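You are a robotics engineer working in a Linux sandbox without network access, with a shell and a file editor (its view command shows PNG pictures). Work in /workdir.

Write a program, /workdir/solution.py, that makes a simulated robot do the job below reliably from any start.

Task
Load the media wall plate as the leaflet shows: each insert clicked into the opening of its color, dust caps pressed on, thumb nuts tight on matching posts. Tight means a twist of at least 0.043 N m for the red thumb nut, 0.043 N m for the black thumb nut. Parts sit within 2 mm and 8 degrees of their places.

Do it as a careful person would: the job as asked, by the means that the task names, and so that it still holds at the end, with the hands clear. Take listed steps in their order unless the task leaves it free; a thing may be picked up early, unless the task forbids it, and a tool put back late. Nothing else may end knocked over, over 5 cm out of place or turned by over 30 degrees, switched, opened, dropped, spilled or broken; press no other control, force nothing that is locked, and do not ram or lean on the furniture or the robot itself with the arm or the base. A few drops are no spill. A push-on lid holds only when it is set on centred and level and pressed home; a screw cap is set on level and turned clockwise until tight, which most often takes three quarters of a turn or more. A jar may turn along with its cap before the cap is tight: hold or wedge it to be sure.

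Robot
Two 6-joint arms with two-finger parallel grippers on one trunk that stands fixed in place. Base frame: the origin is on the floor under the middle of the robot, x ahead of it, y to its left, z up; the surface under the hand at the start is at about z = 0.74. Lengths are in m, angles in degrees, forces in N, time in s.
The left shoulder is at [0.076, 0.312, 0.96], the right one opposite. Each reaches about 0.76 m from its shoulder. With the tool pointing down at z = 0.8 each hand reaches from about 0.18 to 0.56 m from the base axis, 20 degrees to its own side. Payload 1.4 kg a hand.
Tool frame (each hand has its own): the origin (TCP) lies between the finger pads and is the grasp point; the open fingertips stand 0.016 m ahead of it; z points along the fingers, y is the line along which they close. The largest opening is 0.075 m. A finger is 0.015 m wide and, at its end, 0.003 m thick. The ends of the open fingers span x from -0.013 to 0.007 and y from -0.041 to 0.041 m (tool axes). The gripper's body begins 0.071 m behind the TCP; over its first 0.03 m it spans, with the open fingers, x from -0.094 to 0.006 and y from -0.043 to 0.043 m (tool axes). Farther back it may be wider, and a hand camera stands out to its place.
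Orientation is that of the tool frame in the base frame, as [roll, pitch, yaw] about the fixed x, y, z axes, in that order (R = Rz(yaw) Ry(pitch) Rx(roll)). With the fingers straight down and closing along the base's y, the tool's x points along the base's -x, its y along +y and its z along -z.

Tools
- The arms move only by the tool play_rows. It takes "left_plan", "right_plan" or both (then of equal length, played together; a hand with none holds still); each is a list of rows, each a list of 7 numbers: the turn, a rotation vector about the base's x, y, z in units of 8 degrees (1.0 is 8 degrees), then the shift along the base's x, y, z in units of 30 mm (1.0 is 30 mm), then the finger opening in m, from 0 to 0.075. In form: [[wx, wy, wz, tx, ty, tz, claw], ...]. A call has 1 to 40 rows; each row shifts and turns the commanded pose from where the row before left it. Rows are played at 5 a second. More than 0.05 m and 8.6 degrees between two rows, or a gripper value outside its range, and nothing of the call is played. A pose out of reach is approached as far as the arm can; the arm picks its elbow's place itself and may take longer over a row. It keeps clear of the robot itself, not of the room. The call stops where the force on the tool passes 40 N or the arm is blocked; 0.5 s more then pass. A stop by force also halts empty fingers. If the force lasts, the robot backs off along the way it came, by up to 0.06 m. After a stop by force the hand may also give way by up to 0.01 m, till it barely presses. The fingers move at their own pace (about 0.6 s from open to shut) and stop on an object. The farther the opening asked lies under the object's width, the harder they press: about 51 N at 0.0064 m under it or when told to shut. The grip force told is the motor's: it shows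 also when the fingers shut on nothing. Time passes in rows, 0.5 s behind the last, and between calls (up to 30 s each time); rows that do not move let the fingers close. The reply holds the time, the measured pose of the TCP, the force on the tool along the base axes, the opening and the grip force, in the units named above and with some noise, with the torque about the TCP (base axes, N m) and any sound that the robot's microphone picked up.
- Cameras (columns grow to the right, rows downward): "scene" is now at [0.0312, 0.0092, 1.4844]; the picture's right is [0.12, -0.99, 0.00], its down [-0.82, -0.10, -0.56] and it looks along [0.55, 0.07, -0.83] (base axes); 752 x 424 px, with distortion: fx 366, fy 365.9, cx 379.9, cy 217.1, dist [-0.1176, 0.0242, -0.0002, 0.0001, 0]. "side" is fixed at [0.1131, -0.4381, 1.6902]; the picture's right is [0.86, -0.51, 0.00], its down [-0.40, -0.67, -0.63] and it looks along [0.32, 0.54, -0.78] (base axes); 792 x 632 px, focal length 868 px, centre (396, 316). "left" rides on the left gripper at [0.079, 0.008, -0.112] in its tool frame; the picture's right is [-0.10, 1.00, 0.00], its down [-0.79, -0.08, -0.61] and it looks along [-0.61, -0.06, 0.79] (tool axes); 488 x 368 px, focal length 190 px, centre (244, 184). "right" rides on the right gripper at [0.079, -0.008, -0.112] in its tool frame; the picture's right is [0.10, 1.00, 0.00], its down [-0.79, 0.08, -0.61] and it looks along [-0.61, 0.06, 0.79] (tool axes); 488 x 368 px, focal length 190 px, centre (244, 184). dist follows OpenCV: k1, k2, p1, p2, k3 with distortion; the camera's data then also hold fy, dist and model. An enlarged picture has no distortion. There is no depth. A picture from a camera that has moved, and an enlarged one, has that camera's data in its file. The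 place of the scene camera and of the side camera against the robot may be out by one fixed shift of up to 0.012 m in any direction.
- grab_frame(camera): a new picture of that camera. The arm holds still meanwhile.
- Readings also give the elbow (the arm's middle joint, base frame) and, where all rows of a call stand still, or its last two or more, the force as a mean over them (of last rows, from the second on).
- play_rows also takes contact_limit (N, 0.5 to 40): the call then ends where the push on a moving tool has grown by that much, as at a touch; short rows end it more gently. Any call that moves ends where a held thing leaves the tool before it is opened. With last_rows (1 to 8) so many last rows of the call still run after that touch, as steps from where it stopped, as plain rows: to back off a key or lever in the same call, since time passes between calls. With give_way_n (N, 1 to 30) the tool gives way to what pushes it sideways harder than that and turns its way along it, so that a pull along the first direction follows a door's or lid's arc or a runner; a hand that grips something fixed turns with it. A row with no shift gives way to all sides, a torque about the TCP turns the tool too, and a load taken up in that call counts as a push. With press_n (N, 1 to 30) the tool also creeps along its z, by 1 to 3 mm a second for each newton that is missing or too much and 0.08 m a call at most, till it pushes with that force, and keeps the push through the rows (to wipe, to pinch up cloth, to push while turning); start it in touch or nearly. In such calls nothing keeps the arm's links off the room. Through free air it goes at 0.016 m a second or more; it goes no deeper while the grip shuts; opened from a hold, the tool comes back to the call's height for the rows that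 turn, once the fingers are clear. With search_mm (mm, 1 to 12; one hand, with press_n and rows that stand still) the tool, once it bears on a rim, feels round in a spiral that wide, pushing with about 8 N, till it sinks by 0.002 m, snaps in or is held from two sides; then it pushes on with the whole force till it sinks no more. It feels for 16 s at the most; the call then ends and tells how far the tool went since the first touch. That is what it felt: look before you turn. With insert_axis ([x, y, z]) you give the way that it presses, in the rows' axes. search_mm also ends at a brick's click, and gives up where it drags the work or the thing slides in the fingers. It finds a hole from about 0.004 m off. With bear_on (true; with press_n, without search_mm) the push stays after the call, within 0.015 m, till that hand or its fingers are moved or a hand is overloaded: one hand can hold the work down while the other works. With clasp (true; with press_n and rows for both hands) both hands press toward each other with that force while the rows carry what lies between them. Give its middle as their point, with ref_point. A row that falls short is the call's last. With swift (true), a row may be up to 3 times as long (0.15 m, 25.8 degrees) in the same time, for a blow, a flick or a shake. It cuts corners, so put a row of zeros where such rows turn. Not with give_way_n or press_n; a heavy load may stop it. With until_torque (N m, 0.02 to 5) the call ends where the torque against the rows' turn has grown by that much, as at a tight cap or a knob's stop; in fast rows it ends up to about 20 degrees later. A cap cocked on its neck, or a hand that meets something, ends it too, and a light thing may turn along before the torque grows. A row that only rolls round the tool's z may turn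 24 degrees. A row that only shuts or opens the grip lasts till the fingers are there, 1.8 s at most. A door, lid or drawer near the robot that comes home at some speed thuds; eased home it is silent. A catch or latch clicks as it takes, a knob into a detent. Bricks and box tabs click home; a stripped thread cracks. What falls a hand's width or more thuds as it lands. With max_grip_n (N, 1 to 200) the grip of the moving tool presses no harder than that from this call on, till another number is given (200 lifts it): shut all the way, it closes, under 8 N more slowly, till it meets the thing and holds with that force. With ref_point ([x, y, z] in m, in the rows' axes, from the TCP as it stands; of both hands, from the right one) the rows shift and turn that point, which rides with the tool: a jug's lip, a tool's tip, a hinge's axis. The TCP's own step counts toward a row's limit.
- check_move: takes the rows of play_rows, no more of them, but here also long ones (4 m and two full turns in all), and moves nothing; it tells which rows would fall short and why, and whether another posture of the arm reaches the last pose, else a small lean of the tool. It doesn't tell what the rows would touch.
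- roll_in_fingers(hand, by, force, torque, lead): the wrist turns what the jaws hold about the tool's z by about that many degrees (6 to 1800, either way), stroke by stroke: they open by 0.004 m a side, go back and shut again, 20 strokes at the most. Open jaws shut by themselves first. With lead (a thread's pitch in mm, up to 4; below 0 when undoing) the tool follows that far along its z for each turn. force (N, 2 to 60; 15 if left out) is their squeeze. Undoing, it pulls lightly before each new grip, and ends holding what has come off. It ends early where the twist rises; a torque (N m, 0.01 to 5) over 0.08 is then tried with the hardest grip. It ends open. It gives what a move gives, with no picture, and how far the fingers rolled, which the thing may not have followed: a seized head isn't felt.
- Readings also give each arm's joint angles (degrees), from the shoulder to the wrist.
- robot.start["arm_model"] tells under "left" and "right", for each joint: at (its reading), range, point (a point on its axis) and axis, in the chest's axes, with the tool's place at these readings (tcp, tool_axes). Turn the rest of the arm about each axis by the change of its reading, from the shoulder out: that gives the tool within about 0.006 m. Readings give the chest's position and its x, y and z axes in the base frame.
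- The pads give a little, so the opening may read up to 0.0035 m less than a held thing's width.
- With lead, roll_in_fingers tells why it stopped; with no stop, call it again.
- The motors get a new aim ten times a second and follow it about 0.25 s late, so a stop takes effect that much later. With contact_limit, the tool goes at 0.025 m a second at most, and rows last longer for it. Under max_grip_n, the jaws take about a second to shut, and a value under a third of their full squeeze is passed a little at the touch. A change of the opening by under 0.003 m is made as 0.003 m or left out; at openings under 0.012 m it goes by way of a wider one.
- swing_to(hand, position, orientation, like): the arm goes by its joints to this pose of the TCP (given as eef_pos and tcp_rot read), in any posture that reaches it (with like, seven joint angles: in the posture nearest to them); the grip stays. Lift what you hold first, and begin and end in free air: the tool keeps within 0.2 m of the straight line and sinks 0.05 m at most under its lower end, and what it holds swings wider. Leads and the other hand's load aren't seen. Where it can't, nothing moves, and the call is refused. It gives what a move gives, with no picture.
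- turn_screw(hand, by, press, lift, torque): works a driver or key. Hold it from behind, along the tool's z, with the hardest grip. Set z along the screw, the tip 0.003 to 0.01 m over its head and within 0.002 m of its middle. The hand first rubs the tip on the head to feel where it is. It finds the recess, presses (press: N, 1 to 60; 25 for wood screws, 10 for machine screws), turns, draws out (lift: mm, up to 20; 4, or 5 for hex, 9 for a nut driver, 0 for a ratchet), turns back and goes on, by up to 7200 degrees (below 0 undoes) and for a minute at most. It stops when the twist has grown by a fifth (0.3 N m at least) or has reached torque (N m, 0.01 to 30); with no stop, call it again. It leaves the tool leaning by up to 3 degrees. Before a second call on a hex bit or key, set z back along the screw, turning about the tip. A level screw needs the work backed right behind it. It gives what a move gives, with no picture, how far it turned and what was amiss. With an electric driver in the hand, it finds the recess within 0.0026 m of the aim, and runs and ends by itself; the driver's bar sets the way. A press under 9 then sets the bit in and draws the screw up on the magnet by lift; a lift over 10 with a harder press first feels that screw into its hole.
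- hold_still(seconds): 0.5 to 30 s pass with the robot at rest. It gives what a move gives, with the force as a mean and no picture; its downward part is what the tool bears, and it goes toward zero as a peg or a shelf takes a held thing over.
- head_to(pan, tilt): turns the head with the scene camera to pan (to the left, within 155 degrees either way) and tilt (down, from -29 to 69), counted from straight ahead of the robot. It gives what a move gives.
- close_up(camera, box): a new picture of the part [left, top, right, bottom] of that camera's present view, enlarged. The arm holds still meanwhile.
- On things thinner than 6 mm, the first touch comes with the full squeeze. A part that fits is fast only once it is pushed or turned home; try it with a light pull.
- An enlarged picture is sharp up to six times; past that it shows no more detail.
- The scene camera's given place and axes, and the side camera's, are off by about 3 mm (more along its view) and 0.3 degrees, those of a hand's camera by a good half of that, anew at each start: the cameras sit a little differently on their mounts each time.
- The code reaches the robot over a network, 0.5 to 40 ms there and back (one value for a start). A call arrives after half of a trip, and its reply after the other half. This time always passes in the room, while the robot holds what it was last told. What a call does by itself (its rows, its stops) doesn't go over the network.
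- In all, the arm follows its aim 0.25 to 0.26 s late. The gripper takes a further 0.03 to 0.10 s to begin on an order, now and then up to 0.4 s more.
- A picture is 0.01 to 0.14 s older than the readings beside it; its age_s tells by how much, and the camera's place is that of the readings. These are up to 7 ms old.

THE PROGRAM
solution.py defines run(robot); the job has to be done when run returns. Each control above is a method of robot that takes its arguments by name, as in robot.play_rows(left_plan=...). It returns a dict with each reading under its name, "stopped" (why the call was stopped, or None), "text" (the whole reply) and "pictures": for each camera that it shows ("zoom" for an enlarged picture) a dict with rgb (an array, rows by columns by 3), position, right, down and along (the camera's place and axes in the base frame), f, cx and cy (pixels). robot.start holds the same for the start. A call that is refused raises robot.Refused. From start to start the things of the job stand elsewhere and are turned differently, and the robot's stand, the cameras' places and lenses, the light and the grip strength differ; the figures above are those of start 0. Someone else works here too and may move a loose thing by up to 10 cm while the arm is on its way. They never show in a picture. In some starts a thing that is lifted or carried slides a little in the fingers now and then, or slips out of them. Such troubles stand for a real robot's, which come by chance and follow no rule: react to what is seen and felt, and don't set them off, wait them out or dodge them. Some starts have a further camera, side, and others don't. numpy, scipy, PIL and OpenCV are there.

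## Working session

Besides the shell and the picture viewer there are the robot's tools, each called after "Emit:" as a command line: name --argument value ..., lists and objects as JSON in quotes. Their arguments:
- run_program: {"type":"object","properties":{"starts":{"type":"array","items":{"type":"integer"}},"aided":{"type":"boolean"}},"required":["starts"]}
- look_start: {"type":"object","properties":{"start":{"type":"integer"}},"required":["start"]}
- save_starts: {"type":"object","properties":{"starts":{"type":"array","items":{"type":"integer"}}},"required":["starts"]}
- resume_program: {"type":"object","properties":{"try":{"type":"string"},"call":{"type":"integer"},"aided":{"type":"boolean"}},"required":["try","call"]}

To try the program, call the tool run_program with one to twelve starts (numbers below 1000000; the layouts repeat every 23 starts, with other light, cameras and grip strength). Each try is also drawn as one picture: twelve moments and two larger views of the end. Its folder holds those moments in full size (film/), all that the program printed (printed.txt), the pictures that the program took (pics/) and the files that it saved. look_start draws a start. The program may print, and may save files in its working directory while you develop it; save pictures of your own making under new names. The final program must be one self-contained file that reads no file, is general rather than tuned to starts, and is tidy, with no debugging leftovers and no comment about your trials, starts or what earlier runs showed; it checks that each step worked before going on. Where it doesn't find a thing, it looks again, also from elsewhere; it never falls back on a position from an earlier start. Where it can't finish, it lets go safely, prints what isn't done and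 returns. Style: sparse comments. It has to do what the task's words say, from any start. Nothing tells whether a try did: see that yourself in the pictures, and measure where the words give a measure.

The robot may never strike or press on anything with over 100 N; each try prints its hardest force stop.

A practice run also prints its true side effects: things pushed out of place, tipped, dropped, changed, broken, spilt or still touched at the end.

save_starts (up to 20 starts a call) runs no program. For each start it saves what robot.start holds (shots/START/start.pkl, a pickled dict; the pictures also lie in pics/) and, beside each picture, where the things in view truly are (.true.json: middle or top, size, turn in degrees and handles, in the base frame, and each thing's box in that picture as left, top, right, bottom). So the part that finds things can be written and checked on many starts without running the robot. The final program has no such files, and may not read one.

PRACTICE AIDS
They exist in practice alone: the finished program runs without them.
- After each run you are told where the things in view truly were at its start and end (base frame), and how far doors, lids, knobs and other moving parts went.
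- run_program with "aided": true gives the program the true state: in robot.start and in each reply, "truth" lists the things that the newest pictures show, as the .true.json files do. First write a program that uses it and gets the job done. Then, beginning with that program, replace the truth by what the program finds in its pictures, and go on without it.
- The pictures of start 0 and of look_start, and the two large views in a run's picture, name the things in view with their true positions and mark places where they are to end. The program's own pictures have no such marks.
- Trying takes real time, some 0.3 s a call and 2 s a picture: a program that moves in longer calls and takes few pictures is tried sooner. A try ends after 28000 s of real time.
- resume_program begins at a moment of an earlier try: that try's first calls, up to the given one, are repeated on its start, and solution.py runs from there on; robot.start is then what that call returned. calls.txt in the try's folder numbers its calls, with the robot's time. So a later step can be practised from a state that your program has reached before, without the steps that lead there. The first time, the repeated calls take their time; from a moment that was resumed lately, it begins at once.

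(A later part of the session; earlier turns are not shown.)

```bash
cd /workdir && cat src/e_arm.py
```

```text
# ---------------------------------------------------------------- arms

STIFFNESS = np.array([80, 80, 80, 10, 10, 10.0])
FRICTION = np.array([[0.4, 1.55, 0.9, 1.3, 1.1, 0.9], [-0.4, -2, -1.25, -1.35, -1.1, -0.9]])  # Degrees by which each joint trails its aim, either way.
SHOULDER = np.eye(6)[1]
OPEN = 0.075
STRETCHED = 55  # Under this elbow angle the arm follows quick steps badly.


class Trouble(Exception):
    """A step did not go as planned."""


def gap_of(A, B):
    """Turn (degrees) and shift (mm) from A to B, in A's axes."""
    D = inv(A) @ B
    return np.r_[np.degrees(rotvec(D[:3, :3])), 1000 * D[:3, 3]]


class Arm:
    """One arm, driven in joint angles so that friction and softness can be allowed for."""

    def __init__(self, robot, hand):
        self.robot, self.hand, self.side, self.clicked = robot, hand, side_of(hand), False
        self.offsets, self.base, self.lag = np.zeros(6), np.zeros(3), FRICTION.copy()
        self.read(robot.hold_still(seconds=0.5))
        self.aim, self.claw, self.in_step, self.parked = self.q, OPEN, False, False
        self.lens, self.white = robot.grab_frame(camera=hand)['pictures'][hand], (255, 255, 255)
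        self.mount = self.rated_mount = inv(self.tool()) @ camera_of(self.lens)
        self.part = self.held = None

    def read(self, reply):
        h, self.reply = self.hand, reply
        R = Rotation.from_euler('xyz', reply[h + '_tcp_rot'], degrees=True).as_matrix()
        q = solve_arm(h, pose(R, reply[h + '_eef_pos']))[0]
        J = self.jacobian(q, self.tool(q)[:3, 3]) * np.repeat([10, 0.6], 3)[:, None]
        self.q = q + np.linalg.solve(J.T @ J + np.eye(6), np.delete(reply[h + '_joint angles'], 2) - q)
        self.gap, self.torque = reply[h + '_finger_gap'], np.array(reply[h + '_torque'])
        self.clicked |= 'snap' in reply['text'] or 'click' in reply['text']
        check_time(reply)  #dbg
        self.force = np.array(reply.get(h + '_mean force', reply[h + '_ft_force']))  #dbg

    def order(self, name, **arguments):
        try:
            self.read(getattr(self.robot, name)(**arguments))
        except self.robot.Refused as refusal:
            self.aim, self.in_step = self.q, False
            raise Trouble(f'a move was refused: {refusal}')

    def tool(self, q=None):
        return shifted(arm_frames(self.hand, (self.q if q is None else q) + self.offsets)[1], self.base)

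    def body(self):
        return [(hand_model(round(1000 * self.gap)), self.tool())]

    def solve(self, T):
        T = np.array(T)
        T[..., :3, 3] -= self.base
        q, reach, _ = solve_arm(self.hand, T)
        q = q - self.offsets
        return q, reach, np.minimum(q - LOW, HIGH - q).min(-1)

    def joints(self, T):
        return np.clip(self.solve(T)[0], LOW + [0, 0, 18, 0, 0, 0], HIGH)

    def jacobian(self, q, point):
        """Shift of a point that rides with the tool, and the tool's turn, for each radian of each joint."""
        T = self.tool(q)
        moved = [self.tool(q + d) @ inv(T) for d in np.eye(6) * 0.01]
        return np.array([np.r_[apply(D, point) - point, rotvec(D[:3, :3])] for D in moved]).T / np.radians(0.01)

    def arc(self, point):
        """The way along which the shoulder alone raises a point, for each metre of height."""
        way = self.jacobian(self.q, point)[:3, 1]
        return way / way[2]

    def rest(self):
        """Wait till the arm has stopped creeping."""
        for _ in range(5):
            before = self.tool()[:3, 3]
            self.order('hold_still', seconds=0.5)
            if np.linalg.norm(self.tool()[:3, 3] - before) < 0.0005:
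                return

    def look(self, point, width):
        self.rest()
        camera = self.tool() @ self.mount
        return View(zoom(self.robot, self.hand, self.lens, camera, point, width), camera, self.white, shaded=True)

    def swing(self, q):
        """Go by the robot's own joint move, after which the motors' aims are known exactly."""
        T = arm_frames(self.hand, q)[1]
        turn = Rotation.from_matrix(T[:3, :3]).as_euler('xyz', degrees=True)
        self.order('swing_to', hand=self.hand, position=T[:3, 3].tolist(), orientation=turn.tolist(), like=np.insert(q, 2, 0).tolist())
        self.aim, self.in_step = q, True
        self.play([q] * 2)

    def play(self, aims, **options):
        """Send the motors through these joint angles."""
        path, pace = [self.aim], 3 if options.get('swift') else 1
        for q in aims:
            A, B, last = arm_frames(self.hand, path[-1])[1], arm_frames(self.hand, q)[1], path[-1]
            n = 1 + int(max(np.linalg.norm(B[:3, 3] - A[:3, 3]) / 0.04, angle(B @ inv(A)) / 7, np.abs(q - last).max() / 9) / pace)
            path += [last + (q - last) * (i + 1) / n for i in range(n)]
        poses = [arm_frames(self.hand, q)[1] for q in path]
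        rows = [[*(np.degrees(rotvec(B[:3, :3] @ A[:3, :3].T)) / 8).tolist(), *((B[:3, 3] - A[:3, 3]) / 0.03).tolist(), float(self.claw)]
                for A, B in zip(poses, poses[1:])]
        for i in range(0, len(rows), 40):
            self.order('play_rows', **{self.hand + '_plan': rows[i:i + 40]}, **options)
            if extra(self.reply): say('      >', *extra(self.reply))  #dbg
            if self.reply['stopped']:
                self.aim, self.in_step = self.q, False
                raise Trouble(self.reply['stopped'])
        self.aim = path[-1]

    def follow(self, path, still=1, learn=True):
        """Bring the joints along this path; each motor's aim leads by what its friction takes."""
        before, last, lead, aims = self.q, self.q, np.clip(self.aim - self.q, self.lag[1], self.lag[0]), []
        for q in path:
            moving = np.abs(q - last) > 0.04
            lead = np.where(moving, np.where(q > last, self.lag[0], self.lag[1]), lead)
            last = np.where(moving, q, last)
            aims.append(q + lead)
        slow = int(np.clip((STRETCHED + 5 - self.q[2]) / 4, 0, 7))
        self.play([*np.linspace(self.aim, aims[0], slow + 2)[1:], *aims[1:], *aims[-1:] * (still + still * slow // 2)])
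        for way in range(2 * (learn and self.q[2] > STRETCHED)):
            moved = (lead == self.lag[way]) & (np.abs(self.q - before) > 0.6)
            lag = self.lag[way] + 0.2 * moved * np.clip(self.aim - self.q - self.lag[way], -0.5, 0.5)
            self.lag[way] = np.clip(lag / FRICTION[way], 0.7, [1.3, 1.25, 1.15, 1.1, 1.1, 1.1]) * FRICTION[way]

    def line(self, T, step=0.012, **options):
        A = self.tool()
        n = 1 + int(max(np.linalg.norm(T[:3, 3] - A[:3, 3]) / step, angle(T @ inv(A)) / 5))
        self.follow(self.joints([blend(A, T, (i + 1) / n) for i in range(n)]), **options)

    def settle(self, T, point, within=0.0005, up=0.0015, turn=1.5, rounds=4):
        """Bring a point that rides with the tool to its place, taking up small errors in the wrist.

        An error in height is counted along the arc on which the shoulder would lower the point."""
        local, push = apply(inv(T), point), np.zeros(6)
        weigh = np.diag(1 / np.r_[within, within, up, np.full(3, np.radians(turn))])
        weigh[:2, 2] = -self.arc(point)[:2] / within
        for _ in range(rounds):
            now = self.tool()
            error = weigh @ np.r_[point - apply(now, local), rotvec(T[:3, :3] @ now[:3, :3].T)]
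            if np.abs(error).max() < 1:
                return
            J = weigh @ self.jacobian(self.q, apply(now, local)) * np.radians(1)
            choices = []
            for free in itertools.product((0, 1), repeat=6):
                step = np.linalg.solve((J * free).T @ (J * free) + 0.03 * np.eye(6), (J * free).T @ error)
                scatter = (J * free * [0.15, 0.25, 0.25, 0.15, 0.15, 0.15]) ** 2
                choices.append((((error - J @ step) ** 2).sum() + 0.5 * scatter.sum() + 0.03 * step @ step, step))
            step, before = min(choices, key=lambda c: c[0])[1], self.q
            self.follow([self.q + step + np.where(push * step > 0, push, 0)], learn=False)
            stuck = (np.abs(step) > 0.04) & (np.abs(self.q - before) < np.minimum(0.08, 0.4 * np.abs(step)))
            push = stuck * (np.where(push * step > 0, push, 0) + 0.15 * np.sign(step))

    def load(self, q, point, force):
        """How far the motors' aims must lead for the tool to bear on a point with this force."""
        return np.degrees(force @ self.jacobian(q, point)[:3] / STIFFNESS)

    def skid(self, point):
        """The level way in which a point slips when the wrist gives under it."""
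        wrist = self.jacobian(self.q, point)[:3, 3:]
        return unit(wrist @ wrist[2] * [1, 1, 0])

    def brace(self, point):
        """Set the aims within the joints' friction so that a light touch from below moves none of them."""
        spare = (self.lag[0] - self.lag[1]) / 5
        aim = self.q + self.lag.mean(0) + np.clip(self.load(self.q, point, -2 * Z), -spare, spare)
        self.play([np.where(SHOULDER, self.aim, aim)])

    def rock(self, rise, point):
        """Raise or lower a point by the shoulder alone, so that the other joints stay where they were set. A light touch ends it."""
        goal = self.q[1] + np.degrees(rise / self.jacobian(self.q, point)[2, 1])
        way, lag, most = (1, self.lag[0, 1], 0.8) if rise < 0 else (-1, self.lag[1, 1], 2)
        aim = self.aim + SHOULDER * way * max(way * (self.q[1] + lag - self.aim[1]) - 0.5, 0)
        while way * (goal - self.q[1]) > 0.08 and way * (aim[1] - self.q[1] - lag) < most:
            last, aim = aim, aim + SHOULDER * way * np.clip(0.8 * way * (goal - self.q[1]), 0.15, 0.6)
            self.play([(last + aim) / 2, aim])

    def stir(self, point, growth, drop, push):
        """Bear lightly on a point and push it round in a widening spiral, till it drops by so much or strays; then push it down."""
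        q, local = self.q, apply(inv(self.tool()), point)
        rest = q + np.where(SHOULDER, self.lag[0], self.lag.mean(0))
        for first in range(0, int(13 / growth), 7):
            forces = [(1 + growth * i / 6) * rot(Z, 60 * i) @ X - 2.5 * Z for i in range(first, first + 7)]
            self.play([rest + self.load(q, point, force) for force in forces])
            moved = apply(self.tool(), local) - point
            say('     stir %.1f' % np.linalg.norm(forces[-1][:2]), np.round(1000 * np.r_[moved @ self.skid(point), moved @ np.cross(Z, self.skid(point)), moved[2]], 1))  #dbg
            if moved[2] < -drop or np.linalg.norm(moved[:2]) > 0.005:
                break
        self.play([rest + self.load(q, point, -force * Z) for force in (3, push, push, 3)])
        self.play([self.q + self.lag.mean(0)])

    def grip(self, opening, force=None):
        self.claw = float(np.clip(opening, 0, OPEN))
        self.play([self.aim], **({'max_grip_n': force} if force else {}))

    def find_fingers(self):
        """Correct the camera's place on the gripper by where it sees the open fingers."""
        tool, wire = self.tool(), finger_outline(1000 * OPEN)
        view = self.look(tool[:3, 3], 0.135)
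        fits = [locate(view, wire, tool @ pose(None, self.mount[:3, 2] * d), 16, spread_of(0.2, 2)) for d in (-0.003, 0, 0.003)]
        score, T = max(fits, key=lambda f: f[0])
        say('fingers', self.hand, round(score, 2), gap_of(tool, T))  #dbg
        if score > 0.3:
            self.mount = self.rated_mount = shifted(self.mount, -apply(inv(tool), T[:3, 3]))

    def calibrate(self, sightings):
        """Fit the joints' offsets to pairs of joint readings and true poses of the hand's camera."""
        def mount(x):
            return self.rated_mount @ twist(np.r_[np.radians(x[9:12]), x[12:] / 1000])

        def misfit(x):
            gaps = [gap_of(shifted(arm_frames(self.hand, q + x[:6])[1], x[6:9] / 1000) @ mount(x), C) for q, C in sightings]
            return np.r_[np.ravel(np.array(gaps) * [4, 4, 4, 1, 1, 1]), x / np.repeat([2, 2, 5, 0.15, 0.3], 3)]

        x = least_squares(misfit, np.zeros(15), loss='soft_l1', f_scale=2).x
        self.offsets, self.base, self.mount = x[:6], x[6:9] / 1000, mount(x)
        self.residual = np.abs(misfit(x)[:-15].reshape(-1, 6)).max(0) / [4, 4, 4, 1, 1, 1]  #dbg
```

```bash
cd /workdir && cat src/f_world.py
```

```text
# ---------------------------------------------------------------- what lies where

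LEVELS = (TABLE, TABLE + 0.009, BOARD_TOP, RACK_TOP, PLATE_TOP)
AKIN = ({'red', 'orange'}, {'orange', 'brass'}, {'white', 'grey'}, {'grey', 'black', 'hole'})
UPRIGHT, UPSIDE_DOWN, ON_X, ON_Y = np.eye(3), rot(X, 180), rot(Y, -90), rot(X, 90)


def best_view(views, point):
    return max(views, key=lambda v: min(*v.project(point), *(v.size - v.project(point))))


class Part:
    """A loose part. home gives the thing that it goes on and its seat there."""

    def __init__(self, kind, paint, model, home):
        self.kind, self.paint, self.model, self.home = kind, paint, model, home
        self.name = kind if kind == 'dust cap' else f'{paint} {kind}'
        self.is_nut, self.is_cap = kind == 'thumb nut', kind == 'dust cap'
        self.is_insert = not (self.is_nut or self.is_cap)
        self.has_rods = any(s.paint == 'brass' for s in model.solids)
        self.rests = [ON_X] + [ON_Y] * (not self.is_nut) + [UPRIGHT, UPSIDE_DOWN] * (not self.has_rods)
        # Its heights over the seat where it meets the rim, and under which it has surely entered.
        self.rim = 0.012 if self.is_nut else 0.008 if self.is_cap else 0.009
        self.entered = 0.009 if self.is_nut else 0.0072 if kind == 'data jack' else 0.006
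        self.spins = np.array([pose(rot(Z, a)) for a in range(0, 360, 15 if self.is_nut else 180)])
        self.flip = pose(UPSIDE_DOWN, 2 * model.middle)
        self.pose, self.seated, self.last_seen, self.not_at = None, False, None, []
        self.odds, self.presses = 0.0, 0

    def grips(self):
        """The ways to hold the part: the line of closing, the point between the pads, and that point in the tool frame."""
        waist = self.model.middle if self.is_cap else Z * (0.012 if self.paint == 'grey' else 0.009 if self.is_insert else 0.008)
        sides = [(axis, waist, PAD + 0.0015 * Z * self.is_cap) for axis in ((X,) if self.is_nut else (X, Y))]
        return sides + [(axis, self.model.middle, PAD - [0.0005, 0, 0.0015]) for axis in (Z, -Z) if self.is_insert]

    def middle(self, T=None):
        return apply(self.pose if T is None else T, self.model.middle)

    def resting(self, R, x, y, level):
        """The pose in which the part's middle is over x, y and its lowest point on the level."""
        x, y = np.array([x, y]) - (R @ self.model.middle)[:2]
        return pose(R, (x, y, level - (self.model.points @ R[2]).min()))

    def weigh_ends(self, view, T, others):
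        """Add what this view tells to the odds that the part's open end is where T has it."""
        for sign, H in ((1, T), (-1, T @ self.flip)):
            if self.is_cap:
                self.odds += sign * view.evidence(self.model, fit([view], self.model, H, spread_of(1.5, 1), others, 4), others)
            elif self.is_nut and H[:3, 2] @ unit(self.middle(H) - view.eye) > 0.3:
                self.odds += 2 * sign * (view.matches(NUT_MOUTH, fit([view], NUT_MOUTH, H, spread_of(0.5, 0.7), others, 6), others) - 0.4).sum()

    def likelier(self, T):
        """T, turned end for end if the odds are against it."""
        T, self.odds = T if self.odds >= 0 else T @ self.flip, abs(self.odds)
        return T

    def turns(self, rest, step=15):
        span = 360 if abs(rest[2, 2]) < 0.5 else step if self.is_nut else 180
        return [rot(Z, yaw) @ rest for yaw in range(0, span, step)]


def leaflet_parts():
    """The parts in the order of the leaflet's steps, within a step the far row first."""
    kinds = (('data jack', 'blue', jack_model('blue')), ('data jack', 'orange', jack_model('orange')),
             ('coax coupler', 'white', coax_model()), ('video coupler', 'grey', coupler_model()),
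             ('speaker post', 'red', post_model('red')), ('speaker post', 'black', post_model('black')))
    inserts = {c: Part(kind, c, model, (None, pose(None, np.r_[OPENINGS[c], 0] / 1000))) for kind, c, model in kinds}
    top = pose(None, (0, 0, 0.014))
    caps = [Part('dust cap', 'white', cap_model(), (inserts[c], top)) for c in ('blue', 'orange')]
    return [*inserts.values(), *caps, *(Part('thumb nut', c, nut_model(c), (inserts[c], top)) for c in ('red', 'black'))]


class World:
    def __init__(self):
        self.holder_model, self.board_model, self.leaflet_model = holder_model(), board_model(), leaflet_model()
        self.holder, self.boards, self.leaflet, self.parts = None, [], None, leaflet_parts()

    def fixtures(self):
        placed = [(self.holder_model, self.holder), (self.leaflet_model, self.leaflet), *((self.board_model, T) for T in self.boards)]
        return [(model, T) for model, T in placed if T is not None]

    def loose(self, but=None):
        return [(p.model, p.pose) for p in self.parts if p is not but and p.pose is not None]

    def others(self, but=None):
        return self.fixtures() + self.loose(but)

    def seat(self, part):
        base, place = part.home
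        return (self.holder if base is None else self.seat(base)) @ place

    def started(self, part, T):
        """Whether the part in this pose stands in its seat, if not yet home."""
        off = inv(self.seat(part)) @ T
        return bool(np.linalg.norm(off[:2, 3]) < 0.0035 and abs(off[2, 3]) < part.entered + 0.0005 and between(off[:3, 2], Z) < 10)

    def move_holder(self, T):
        self.holder = T
        for part in self.parts:
            part.pose = self.seat(part) if part.seated else part.pose

    def scan(self, view, model, z, xs, count):
        """The best places in the overview for a large thing whose long side faces the robot."""
        slider, found, fits = Slider(view.coarse(2), 2, 0.085 * view.scale((0.5, 0, z))), [], []
        for x, y, yaw in itertools.product(xs, np.arange(-0.42, 0.5, 0.15), range(-130, -49, 5)):
            T = pose(rot(Z, yaw), (x, y, z))
            layer, uv, weight = view.edge_terms(model, T)
            total, shift = slider.best(layer, uv, weight)
            found.append((total / len(model.at), pose(T[:3, :3], view.on_level(view.project(T[:3, 3]) + shift, z))))
        for _, T in sorted(found, key=lambda f: -f[0]):
            if len(fits) < count + 2 and all(np.linalg.norm(T[:3, 3] - H[:3, 3]) > 0.02 for _, H in fits):
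                for width in (6, 4):
                    T = fit([view], model, T, spread_of((0.1, 0.1, 4), np.array([8, 8, 0.5])), (), width)
                fits.append((view.agreement(model, T), T))
        chosen = []
        for score, T in sorted(fits, key=lambda f: -f[0]):
            if score > 0.33 and all(np.linalg.norm(T[:3, 3] - H[:3, 3]) > 0.1 for H in chosen):
                chosen.append(T)
        return chosen[:count]

    def white(self, view, holder):
        """What a white top face looks like in this view, judged by the plate."""
        points = [(x, y, 0) for x in (-0.068, -0.023, 0.023, 0.068) for y in (-0.02, 0, 0.02)]
        label = np.array([(x, np.sign(OPENINGS['grey'][1]) * 0.0386, 0) for x in (-0.006, 0, 0.006)])
        return np.float32(np.maximum(view.colour(apply(holder, points)) / [0.84, 0.81, 0.72], view.colour(apply(holder, label)) / [0.73, 0.76, 0.78]))

    def settled(self, part, T):
        """The pose set down on the top face that is just under it, and level where it nearly is."""
        if any(np.linalg.norm(part.middle(T) - part.middle(S)) < 0.008 and between(T[:3, 2], Z) < 20 for S in self.sockets(part)):
            return T
        R, low = T[:3, :3], apply(T, part.model.points)[:, 2].min()
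        if part.is_nut:
            R = R @ rot(Z, np.degrees(np.arctan2(R[2, 1], R[2, 0]))) if abs(R[2, 2]) < 0.99 else R
        up = R[:, np.abs(R[2]).argmax()] * np.sign(R[2, np.abs(R[2]).argmax()])
        if between(up, Z) < 6:
            R = rot(np.cross(up, Z), between(up, Z)) @ R
        for level in (TABLE, BOARD_TOP):
            if abs(low - level) < 0.004:
                return part.resting(R, *part.middle(T)[:2], level)
        return pose(R, T[:3, 3])

    def is_top(self, points):
        """Which of these points lie on a free top face."""
        below, above = (clearance(points + [0, 0, dz], self.fixtures()) for dz in (-0.002, 0.002))
        return ((below < 0.001) | (points[..., 2] < TABLE + 0.001)) & (above > 0)

    def taken(self, view, part, T=None):
        """The pixels that other things account for. A part that stands at T on its base hides that."""
        own = set(part.model.spot_paint)
        akin = own.union(*(paints for paints in AKIN if paints & own))
        base = part.home[0] if T is not None and np.linalg.norm(part.middle(T) - part.middle(self.seat(part))) < 0.012 else None
        marks = [apply(S, o) for model, S in self.fixtures() for o in model.outlines if not base]
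        marks += [apply(p.pose, s.points) for p in self.parts if p not in (part, base) and p.pose is not None for s in p.model.solids if s.paint in akin]
        mask = view.covered(marks + [apply(S, model.points) for model, S in self.fixtures() if model is self.leaflet_model])
        if part.paint in ('black', 'grey'):
            plate, *rest = (apply(self.holder, s.points) for s in self.holder_model.solids)
            mask |= view.covered(rest) & ~view.covered([plate])
        return mask | view.traced([o for o in self.others(part) if not (base and o[0] is base.model)])

    def sockets(self, part):
        """The places made for the part: the racks' pockets and its own seat."""
        pockets = [T @ pose(None, (x, 0.033, 0.024)) for T in self.boards for x in (-0.05, 0, 0.05)] if part.is_insert else []
        ready = part.home[0] is None or part.home[0].seated
        return pockets + [shifted(self.seat(part), [0, 0, dz]) for dz in (0, 0.006) if ready]

    def blobs(self, view, part, count):
        """Where corners and colour hint at the part: points above the table, each with a rank."""
        mm = view.scale(view.on_level(view.size / 2, TABLE)) / 1000
        free = ~self.taken(view, part)
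        like = cv2.GaussianBlur(view.painted(part.paint) * free, (0, 0), 4 * mm)
        rank = view.corners(free, 4.5 * mm) * np.sqrt(np.minimum(like, 0.35))
        rank[view.covered([apply(self.holder, self.holder_model.points)])] *= 0.5
        v, u = np.nonzero((rank == cv2.dilate(rank, np.ones((int(22 * mm) | 1,) * 2, np.uint8))) & (rank > 0.01))
        points = view.on_level(np.c_[u, v], TABLE + 0.018)
        homes = np.array([T[:3, 3] for T in self.boards + [self.holder]] + [part.last_seen] * (part.last_seen is not None))
        away = np.linalg.norm(points[:, None] - homes, axis=2).min(1)
        rank = rank[v, u] * within(away, 0, 0.14, 0.15) * view.inside(np.c_[u, v], 6 * mm)
        return [(rank[i], points[i]) for i in np.argsort(-rank)[:count]]

    def guesses(self, view, part, point):
        """Ways in which the part may rest about this point's line of sight: kind of rest, turn, place and level."""
        ring = np.array([[np.cos(a), np.sin(a), 0] for a in np.arange(16) * np.pi / 8])
        for level in LEVELS:
            x, y, _ = view.on_level(view.project(point), level + 0.01)
            if self.is_top(np.array([x, y, level]) + np.vstack([0.004 * ring, 0.014 * ring])).any():
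                leans = [np.eye(3)]
                ledge = self.is_top(np.array([x, y, BOARD_TOP]) + 0.02 * ring)
                if level == TABLE and 0 < ledge.sum() < 12:
                    leans.append(rot(np.cross(ring[ledge].sum(0), Z), 20 if part.is_insert else 35))
                for (i, lean), (j, rest) in itertools.product(enumerate(leans), enumerate(part.rests)):
                    for R in part.turns(rest):
                        yield (i, j, level), lean @ R, (x, y), level

    def can_rest(self, part, T, level, leaning, slack):
        gap = clearance(apply(T, part.model.at[::3]), self.others(part)).min()
        under = np.array([*part.middle(T)[:2], level]) + slack * np.array([X, Y, -X, -Y])
        return gap > -slack and (gap < slack if leaning else self.is_top(under).any())

    def recognise(self, view, part, point, blind=(), reach=0.014, slack=0.003):
        """The poses that best explain the picture about this point, each with its evidence, the best first."""
        model, others = part.model, self.others(part) + list(blind)
        small, fine = view.crop(point, 0.11, 1700), view.crop(point, 0.11, 4500)
        top = small.on_level(small.grid(2), TABLE + 0.021)
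        seen = in_sight(top.reshape(-1, 3), view.eye, [o for o in self.fixtures() + list(blind)]).reshape(top.shape[:2])
        keys, taken = [(paint, lit) for paint in sorted(set(model.spot_paint)) for lit in (False, True)], self.taken(small, part)
        votes = np.array([cv2.blur(np.float32(small.vote(key, taken)), (2, 2))[::2, ::2] for key in keys])
        layers = np.concatenate([(small.coarse(2) - 0.15) * ~taken[::2, ::2], votes])
        sliders, kinds = [Slider(layers * mask, 2, reach * small.scale(point)) for mask in (seen, 1)], {}
        for kind, R, place, level in self.guesses(view, part, point):
            T = part.resting(R, *place, level)
            uv, paint, lit, area = small.surface(model, T)
            faces = 8 + 2 * np.searchsorted([k[0] for k in keys[::2]], paint) + lit, uv, area
            total, shift = sliders[level > BOARD_TOP].best(*map(np.concatenate, zip(small.edge_terms(model, T, most=90), faces)))
            middle = small.on_level(small.project(part.middle(T)) + shift, part.middle(T)[2])
            kinds.setdefault(kind, []).append((total, shifted(T, middle - part.middle(T)), kind))
        starts = []
        for found in kinds.values():
            found.sort(key=lambda f: -f[0])
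            starts += itertools.islice((f for f in found[:8] if self.can_rest(part, f[1], f[2][2], f[2][0], slack + 0.002)), 2)
        starts = [(T, *kind[::2]) for _, T, kind in sorted(starts, key=lambda f: -f[0])[:8]]
        known = self.sockets(part) + [part.pose] * (part.pose is not None)
        starts += [(T, False, None) for T in known if np.linalg.norm(fine.project(part.middle(T)) - fine.project(point)) < 0.02 * fine.scale(point)]
        results, taken = [], self.taken(fine, part)
        for T, leaning, level in starts:
            spread = spread_of((8, 8, 10) if leaning else (1.5, 1.5, 10), np.array([4, 4, 300 * slack])) if level else spread_of(3, 400 * slack)
            T = fit([fine], model, fit([small], model, T, spread, others, 4), spread, others, 4, T)
            if level is None or self.can_rest(part, T, level, leaning, slack):
                mask = taken if level else self.taken(fine, part, T)
                results.append((fine.evidence(model, T, others, mask) - 8 * leaning - 15 * (level not in (None, TABLE, BOARD_TOP)), T))
        return sorted(results, key=lambda r: -r[0])

    def in_socket(self, views, part, blind=()):
        others, found = self.others(part) + list(blind), [(0, None)]
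        for T in self.sockets(part):
            if all(np.linalg.norm(part.middle(T) - point) > 0.012 for point in part.not_at):
                view = best_view(views, part.middle(T)).crop(part.middle(T), 0.07, 4500)
                T = fit([view], part.model, T, spread_of(2, 1.2), others, 4)
                found.append((view.evidence(part.model, T, others, self.taken(view, part, T)), T))
        return max(found, key=lambda f: f[0])

    def search(self, views, part, blind=()):
        """The evidence and pose of the best candidate for the part in these views."""
        found, tried = [self.in_socket(views, part, blind)], []
        for _, point in sorted((blob for view in views for blob in self.blobs(view, part, 8)), key=lambda b: -b[0]):
            if len(tried) < 8 and max(f[0] for f in found) < 80 and all(np.linalg.norm(point - p) > 0.012 for p in tried + part.not_at):
                tried.append(point)
                found += self.recognise(best_view(views, point), part, point, blind)[:1]
        return max(found, key=lambda f: f[0])

    def credible(self, view, part, evidence, T, blind):
        """Whether a close view shows the part beyond doubt."""
        return evidence > 25 and view.crop(part.middle(T), 0.11, 4500).agreement(part.model, T, self.others(part) + blind, 1.3) > 0.38

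    def find_parts(self, views, parts):
        """Place these parts afresh; those that stand out best come first and account for their pixels."""
        for part in parts:
            part.pose = None
        for part in parts:
            evidence, T = self.in_socket(views, part)
            part.pose = T if evidence > 35 else None
        for part in sorted(parts, key=lambda p: (p.paint == 'grey', not p.is_insert, not p.has_rods)):
            if part.pose is None:
                evidence, T = self.search(views, part)
                part.pose = self.settled(part, T) if evidence > 18 else None
```

```bash
cd /workdir && cat src/g_plan.py; cat dev/dbg.py; cat mk.sh
```

```text
# ---------------------------------------------------------------- planning

NEVER = 1e6
LEANS = {0: 0.0, -1: 0.1, 1: 0.1, -2: 0.4, 2: 0.4}
SPOTS = [(x, y) for x in (0.39, 0.32) for y in (0, -0.1, 0.1, -0.2, 0.2, -0.3, 0.3)]
LONGEST_LEVER = 0.08
Grasp = collections.namedtuple('Grasp', 'cost arm tool width spare exact')


def tool_pose(point, yaw, tilt):
    """The tool heading this way, its fingers tilted forward from straight down."""
    return pose(rot(Z, yaw) @ DOWN @ rot(Y, -tilt), point)


def lever(T):
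    """How far the fingertips stand to the side of the wrist."""
    return np.linalg.norm(T[..., :2, :3] @ (PAD + [HAND_OFF, 0, HAND]), axis=-1)


def room(T, cloud, others):
    """For each tool pose, the least distance of the cloud from all things, in units of the margin that it needs."""
    points, margins = cloud
    placed = points @ T[:, :3, :3].transpose(0, 2, 1) + T[:, None, :3, 3]
    least = ((placed[..., 2] - TABLE) / margins).min(1)
    free = least > -1
    least[free] = np.minimum(least[free], (clearance(placed[free], others + [(TRUNK, np.eye(4))], 0.025) / margins).min(1))
    return least


def strain(arm, T):
    """The cost of the arm's postures in these tool poses and a little above them."""
    _, reach, joint = arm.solve(np.array([T, raised(T, 0.04)]))
    reach, joint = reach.min(0), joint.min(0)
    cost = 1.5 * np.clip(1 - reach / 0.04, 0, 1) ** 2 + 0.5 * np.clip(1 - joint / 16, 0, 1) ** 2
    return np.where((reach > 0.008) & (joint > 4), cost, NEVER)


def crowding(free, least):
    return np.where(free > least, 0.6 / np.maximum(free, 0.5) ** 2, NEVER)


def purchase(model, G):
    """For tool poses in the model's frame: where the two fingers meet it, and the area (mm²) that they hold between them."""
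    x, z = np.meshgrid(np.arange(-20, 9, 1.8), np.arange(17.7, -4, -1.8))
    depth = np.minimum(np.minimum(16.5 - z, 6.5 - x), 0.7 * (x - np.interp(-z, -FINGER[:, 0], FINGER[:, 1])))
    pad, depth = np.c_[x[depth > -1.3], 0 * x[depth > -1.3], z[depth > -1.3]] / 1000, depth[depth > -1.3]
    points = pad @ G[:, :3, :3].transpose(0, 2, 1) + G[:, None, :3, 3]
    low, high = np.ones(points.shape[:2]), -np.ones(points.shape[:2])
    for solid in model.solids:
        enter, leave = solid.pierced(points, G[:, None, :3, 1], -1, 1)
        low, high = np.where(leave > enter, np.minimum(low, enter), low), np.where(leave > enter, np.maximum(high, leave), high)
    width = high.max(1) - low.min(1)
    area = (np.exp((high - low - width[:, None]) / 0.001) * (high > low) * (depth > 1)).sum(1) * 1.8 ** 2
    return low.min(1), high.max(1), area


class Planner:
    """Finds the cheapest way to bring a part to its seat, setting it down on the table to grip it anew where needed."""

    def __init__(self, world, arms, part):
        self.world, self.arms, self.part, self.others = world, arms, part, world.others(part)
        grips = part.grips()
        self.widths = [np.abs(axis) @ (part.model.high - part.model.low) for axis, _, _ in grips]
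        self.grasps = [np.array([pose(rot(axis, a) @ np.c_[np.roll(axis, 2) * axis.sum(), axis, np.roll(axis, 1)], point) @ pose(None, -pad)
                                 for a in range(0, 360, 10)]) for axis, point, pad in grips]
        spots = sorted(SPOTS, key=lambda s: -clearance(np.array([[*s, TABLE + 0.005]]), self.others, 0.045)[0])
        self.spots = spots[:3] + [s for s in spots[3:] if clearance(np.array([[*s, TABLE + 0.005]]), self.others, 0.05)[0] > 0.045]
        self.stages = np.array([part.resting(R, *spot, TABLE) for spot in self.spots for rest in part.rests for R in part.turns(rest, 30)])
        self.to_go, self.holding = self.values()

    def costs(self, poses, grasps, width, spare=0.005, slope=0.1, fine=True, least=1.0):
        """The cost of each grasp, by arm, pose of the part, spin that leaves the part the same, and grasp."""
        T = poses[:, None, None] @ self.part.spins[:, None] @ grasps
        cost = np.full((len(self.arms), *T.shape[:3]), NEVER)
        level = (np.abs(T[..., 2, 1]) < slope) & (T[..., 2, 2] < -0.3)
        T = T[level]
        postures = np.array([strain(arm, T) for arm in self.arms])
        reached, free = postures.min(0) < NEVER, np.zeros(len(T))
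        free[reached] = room(T[reached], hand_points(round(1000 * width), round(1000 * (width + 2 * spare)), fine), self.others)
        cost[:, level] = postures + crowding(free, least) + 0.3 * np.abs(T[:, 2, 1])
        return cost

    def seat_costs(self, grasps, width, least):
        seat = self.world.seat(self.part)
        reach = lever(seat @ grasps)
        pressing = 0 if self.part.is_nut else 2 * np.minimum(reach, LONGEST_LEVER) + 0.6 * (reach > LONGEST_LEVER)
        edge_on = 0.5 * (apply(seat, grasps[:, :3, :3] @ EYE + grasps[:, :3, 3])[:, 2] < PLATE_TOP + 0.02)
        return self.costs(seat[None], grasps, width, 0.004, 0.25, least=least)[:, 0] + pressing + edge_on

    def values(self):
        """The cost still to come for the part lying in each staging pose, and for the part held in each grasp."""
        ways = list(zip(self.grasps, self.widths))
        seat = np.stack([self.seat_costs(*way, 1.0).min(1) for way in ways], 1)
        take = np.stack([self.costs(self.stages, *way, fine=False).min(2) for way in ways], 2)
        leave = np.min([np.roll(take, k, -1) + cost for k, cost in LEANS.items()], axis=0)
        holding = seat
        for _ in range(4):
            to_go = 1 + (take + holding[:, None]).min((0, 2, 3))
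            holding = np.minimum(seat, (leave + to_go[:, None, None]).min(1))
        return to_go, holding

    def doubt(self, tools, shunned):
        """What speaks against these tool poses: a part that the camera can't see, or a likeness to ones that failed."""
        eyes = tools[..., :3, :3] @ EYE + tools[..., :3, 3] + 0.03 * Z
        cost = 0.6 * ~in_sight(eyes.reshape(-1, 3), self.part.middle(), self.others).reshape(eyes.shape[:-1])
        return cost + sum(within(np.linalg.norm(tools[..., :3, :3] - T[:3, :3], axis=(-2, -1)), 0, 0.2, 0.3) for T in shunned)

    def grasp(self, shunned=()):
        """The best way to take the part squarely where it lies."""
        part, found = self.part, []
        for (spare, extra), (i, grasps) in itertools.product(((0.005, 0), (0.003, 0.4)), enumerate(self.grasps)):
            cost = self.costs(part.pose[None], grasps, self.widths[i], spare, 0.7)[:, 0] + self.holding[:, None, i]
            cost += self.doubt(part.pose @ part.spins[:, None] @ grasps, shunned) + extra
            arm, spin, a = np.unravel_index(cost.argmin(), cost.shape)
            found.append(Grasp(cost.min(), self.arms[arm], part.spins[spin] @ grasps[a], self.widths[i], spare, True))
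        best = min(found, key=lambda g: g.cost)
        return best if best.cost < NEVER else None

    def pinch(self, rng, shunned=(), count=30000):
        """Any hold that gets the part out of a tight corner."""
        part, model, spare = self.part, self.part.model, 0.003
        i = rng.integers(len(model.spot), size=count)
        y = model.spot_normal[i] + rng.normal(0, 0.2, (count, 3)) * rng.random((count, 1))
        z = np.cross(y, np.cross(-part.pose[2, :3] + rng.normal(0, 0.5, (count, 3)), y))
        R = np.stack([np.cross(y, z), y, z], -1)
        G = np.tile(np.eye(4), (count, 1, 1))
        G[:, :3, :3] = R / np.linalg.norm(R, axis=1, keepdims=True)
        G[:, :3, 3] = model.spot[i] + rng.normal(0, 0.001, (count, 3)) - G[:, :3, :3] @ PAD
        T = part.pose @ G
        G = G[(np.min([strain(arm, T) for arm in self.arms], 0) < NEVER) & (np.abs(T[:, 2, 1]) < 0.5) & (T[:, 2, 2] < -0.5)][:6000]
        low, high, area = purchase(model, G)
        G[:, :3, 3] += G[:, :3, 1] * (low + high)[:, None] / 2
        G, widths, area = G[area > 0.5], np.round(1000 * (high - low))[area > 0.5], area[area > 0.5]
        if not len(G):
            return None
        T, free = part.pose @ G, np.zeros(len(G))
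        for width in set(widths):
            free[widths == width] = room(T[widths == width], hand_points(width, width + 2000 * spare), self.others)
        cost = np.array([strain(arm, T) for arm in self.arms]) + crowding(free, -2) + 3 * np.maximum(1 - free, 0) + 4 / np.sqrt(area) + self.doubt(T, shunned) + (widths < 8)
        arm, k = np.unravel_index(cost.argmin(), cost.shape)
        self.pinched = area[k], free[k]  #dbg
        return Grasp(cost.min(), self.arms[arm], G[k], widths[k] / 1000, spare, False) if cost.min() < NEVER else None

    def destination(self, arm, held, width, may_seat):
        """Where to bring the part that sits so in the tool frame: its pose, and whether that is its seat."""
        part, n, grasp = self.part, self.arms.index(arm), inv(held)
        cost = self.seat_costs(grasp[None], width, 0.2)[n, :, 0] + NEVER * (not may_seat)
        best = cost.min() - 0.5, self.world.seat(part) @ part.spins[cost.argmin()], True
        for k, extra in LEANS.items():
            lean = pose(rot(grasp[:3, 1], 10 * k), part.model.middle) @ pose(None, -part.model.middle)
            cost = self.costs(self.stages, (lean @ grasp)[None], width, slope=0.55, fine=False, least=-0.3)[n, ..., 0]
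            cost += extra + np.minimum(self.to_go, 20)[:, None]
            stage, spin = np.unravel_index(cost.argmin(), cost.shape)
            if cost.min() < best[0]:
                T = self.stages[stage] @ part.spins[spin] @ lean
                best = cost.min(), part.resting(T[:3, :3], *part.middle(T)[:2], TABLE), False
        if best[0] < NEVER / 2:
            return best[1:]
        R = (arm.tool() @ held)[:3, :3]
        anyhow = np.array([part.resting(rot(Z, yaw) @ R, *spot, TABLE) for spot in self.spots for yaw in range(0, 360, 30)])
        return anyhow[(strain(arm, anyhow @ grasp) + np.linalg.norm(anyhow[:, :3, :3] - R, axis=(1, 2)) / 10).argmin()], False

import pickle, time, traceback
np.set_printoptions(precision=1, suppress=True, linewidth=220)
OUT = open('out.txt', 'w'); COUNT = [0]; SHOTS = []
def say(*a): print(*a, file=OUT, flush=True)
def show(view, items, name, others=()):
    im = np.ascontiguousarray(view.rgb[..., ::-1]).copy()
    for model, T in items:
        for p in view.outline(model, T, others)[1]: cv2.circle(im, tuple(np.round(p * 8).astype(int)), 5, (0, 255, 0), -1, cv2.LINE_AA, 3)
    COUNT[0] += 1; cv2.putText(im, str(COUNT[0]), (3, 22), 0, 0.8, (0, 255, 255), 2); cv2.imwrite(f'v{COUNT[0]:03d}_{name}.jpg', im); OUT.write(f'#{COUNT[0]}')
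    pickle.dump((cv2.imencode('.png', view.rgb)[1], view.f, view.centre, view.camera, view.white, [T for _, T in items], [T for _, T in others], state()), open(f'v{COUNT[0]:03d}.pkl', 'wb'))
JOB = []; CAP = 5000; STIR_LOOK = False
def state():
    w = JOB[0].world
    return dict(holder=w.holder, boards=list(w.boards), leaflet=w.leaflet, poses=[p.pose for p in w.parts], seated=[p.seated for p in w.parts], truth=TRUTH.get('last'), shift=TRUTH.get('shift'),
                arms=[(a.q, a.tool(), a.gap, a.part and w.parts.index(a.part), a.held) for a in JOB[0].arms])
def check_time(r):
    if r['t'] > CAP: raise RuntimeError('time cap')
    return r['t']
def extra(r):
    return [l[:150] for l in map(str.strip, r['text'].split('\n')) if l and 'stops so far' not in l[:14] and not l.startswith(('left', 'right', 'chest', 'head', 't:', 'truth', 'stops so far')) and not (l.startswith('played') and 'stop' not in l and 'short' not in l)]
def desc(T):
    R = T[:3, :3]; yaw = np.degrees(np.arctan2(-R[0, 1], R[1, 1])); d = rot(Z, -yaw) @ R[:, 2]
    return '%d/%d/%d' % (round(yaw), round(np.degrees(np.arctan2(d[0], -d[2]))), round(np.degrees(np.arcsin(R[2, 1]))))
TRUTH = {}
def fresh_truth(job, camera='scene'):
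    if 'truth' not in job.robot.start and not TRUTH.get('on'): return []
    return job.robot.grab_frame(camera=camera).get('truth', [])
def versus_truth(job, part, T, truth=None):
    ts = [t for t in (truth if truth is not None else TRUTH.get('last', [])) if t['name'] == part.name]
    if not ts or 'shift' not in TRUTH: return ''
    c = part.middle(T) - TRUTH['shift']; t = min(ts, key=lambda t: np.linalg.norm(c - t['centre']))
    return 'err %s tilt %.0f/%.0f' % (1000 * (c - t['centre']), between(T[:3, 2], Z), t['tilt'])
def truth_of(job, part):
    ts = [t for t in TRUTH.get('last', []) if t['name'] == part.name]
    if not ts or 'shift' not in TRUTH: return ''
    c = part.middle(job.world.seat(part)) - TRUTH['shift']; t = min(ts, key=lambda t: np.linalg.norm(c - t['centre']))
    return 'true %s tilt %.0f' % (1000 * (t['centre'] - c) @ job.world.holder[:3, :3], t['tilt'])
def log_survey(job):
    w = job.world; truth = fresh_truth(job); hs = [t for t in truth if 'holder' in t['name']]
    if hs: TRUTH['shift'] = w.holder[:3, 3] - [*hs[0]['centre'][:2], .78]
    say('survey holder', 1000 * w.holder[:3, 3], 'boards', *[1000 * b[:2, 3] for b in w.boards], 'leaflet', w.leaflet is not None)
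    for p in w.parts:
        e = '' if p.pose is None else versus_truth(job, p, p.pose, truth)
        if not p.seated and (p.pose is None or COUNT[0] == 0): say('    ', p.name, p.pose is not None and ('%s tilt %.0f' % (np.round(1000 * p.middle()), between(p.pose[:3, 2], Z)), e))
ONLY = None
def skip(job, part): return ONLY is not None and job.world.parts.index(part) not in ONLY
_zoom = zoom
def zoom(robot, *a):
    class Spy:
        def close_up(self, **k):
            r = robot.close_up(**k)
            if 'truth' in r: TRUTH['last'] = r['truth']
            return r
    return _zoom(Spy(), *a)
_run = run
def run(robot):
    t0 = time.time()
    try: _run(robot)
    except Exception: say(traceback.format_exc()); print(traceback.format_exc()[-300:])
    say('END', 'real %.0f' % (time.time() - t0), 'cpu %.0f' % time.process_time())
#!/bin/bash
# ./mk.sh final | ./mk.sh [python lines to append]
cd /workdir
if [ "$1" = final ]; then cat src/[a-i]_*.py | grep -v '#dbg' > solution.py; else cat src/[a-i]_*.py dev/dbg.py > solution.py; echo "$@" >> solution.py; fi
python3 -m py_compile solution.py && echo built
```

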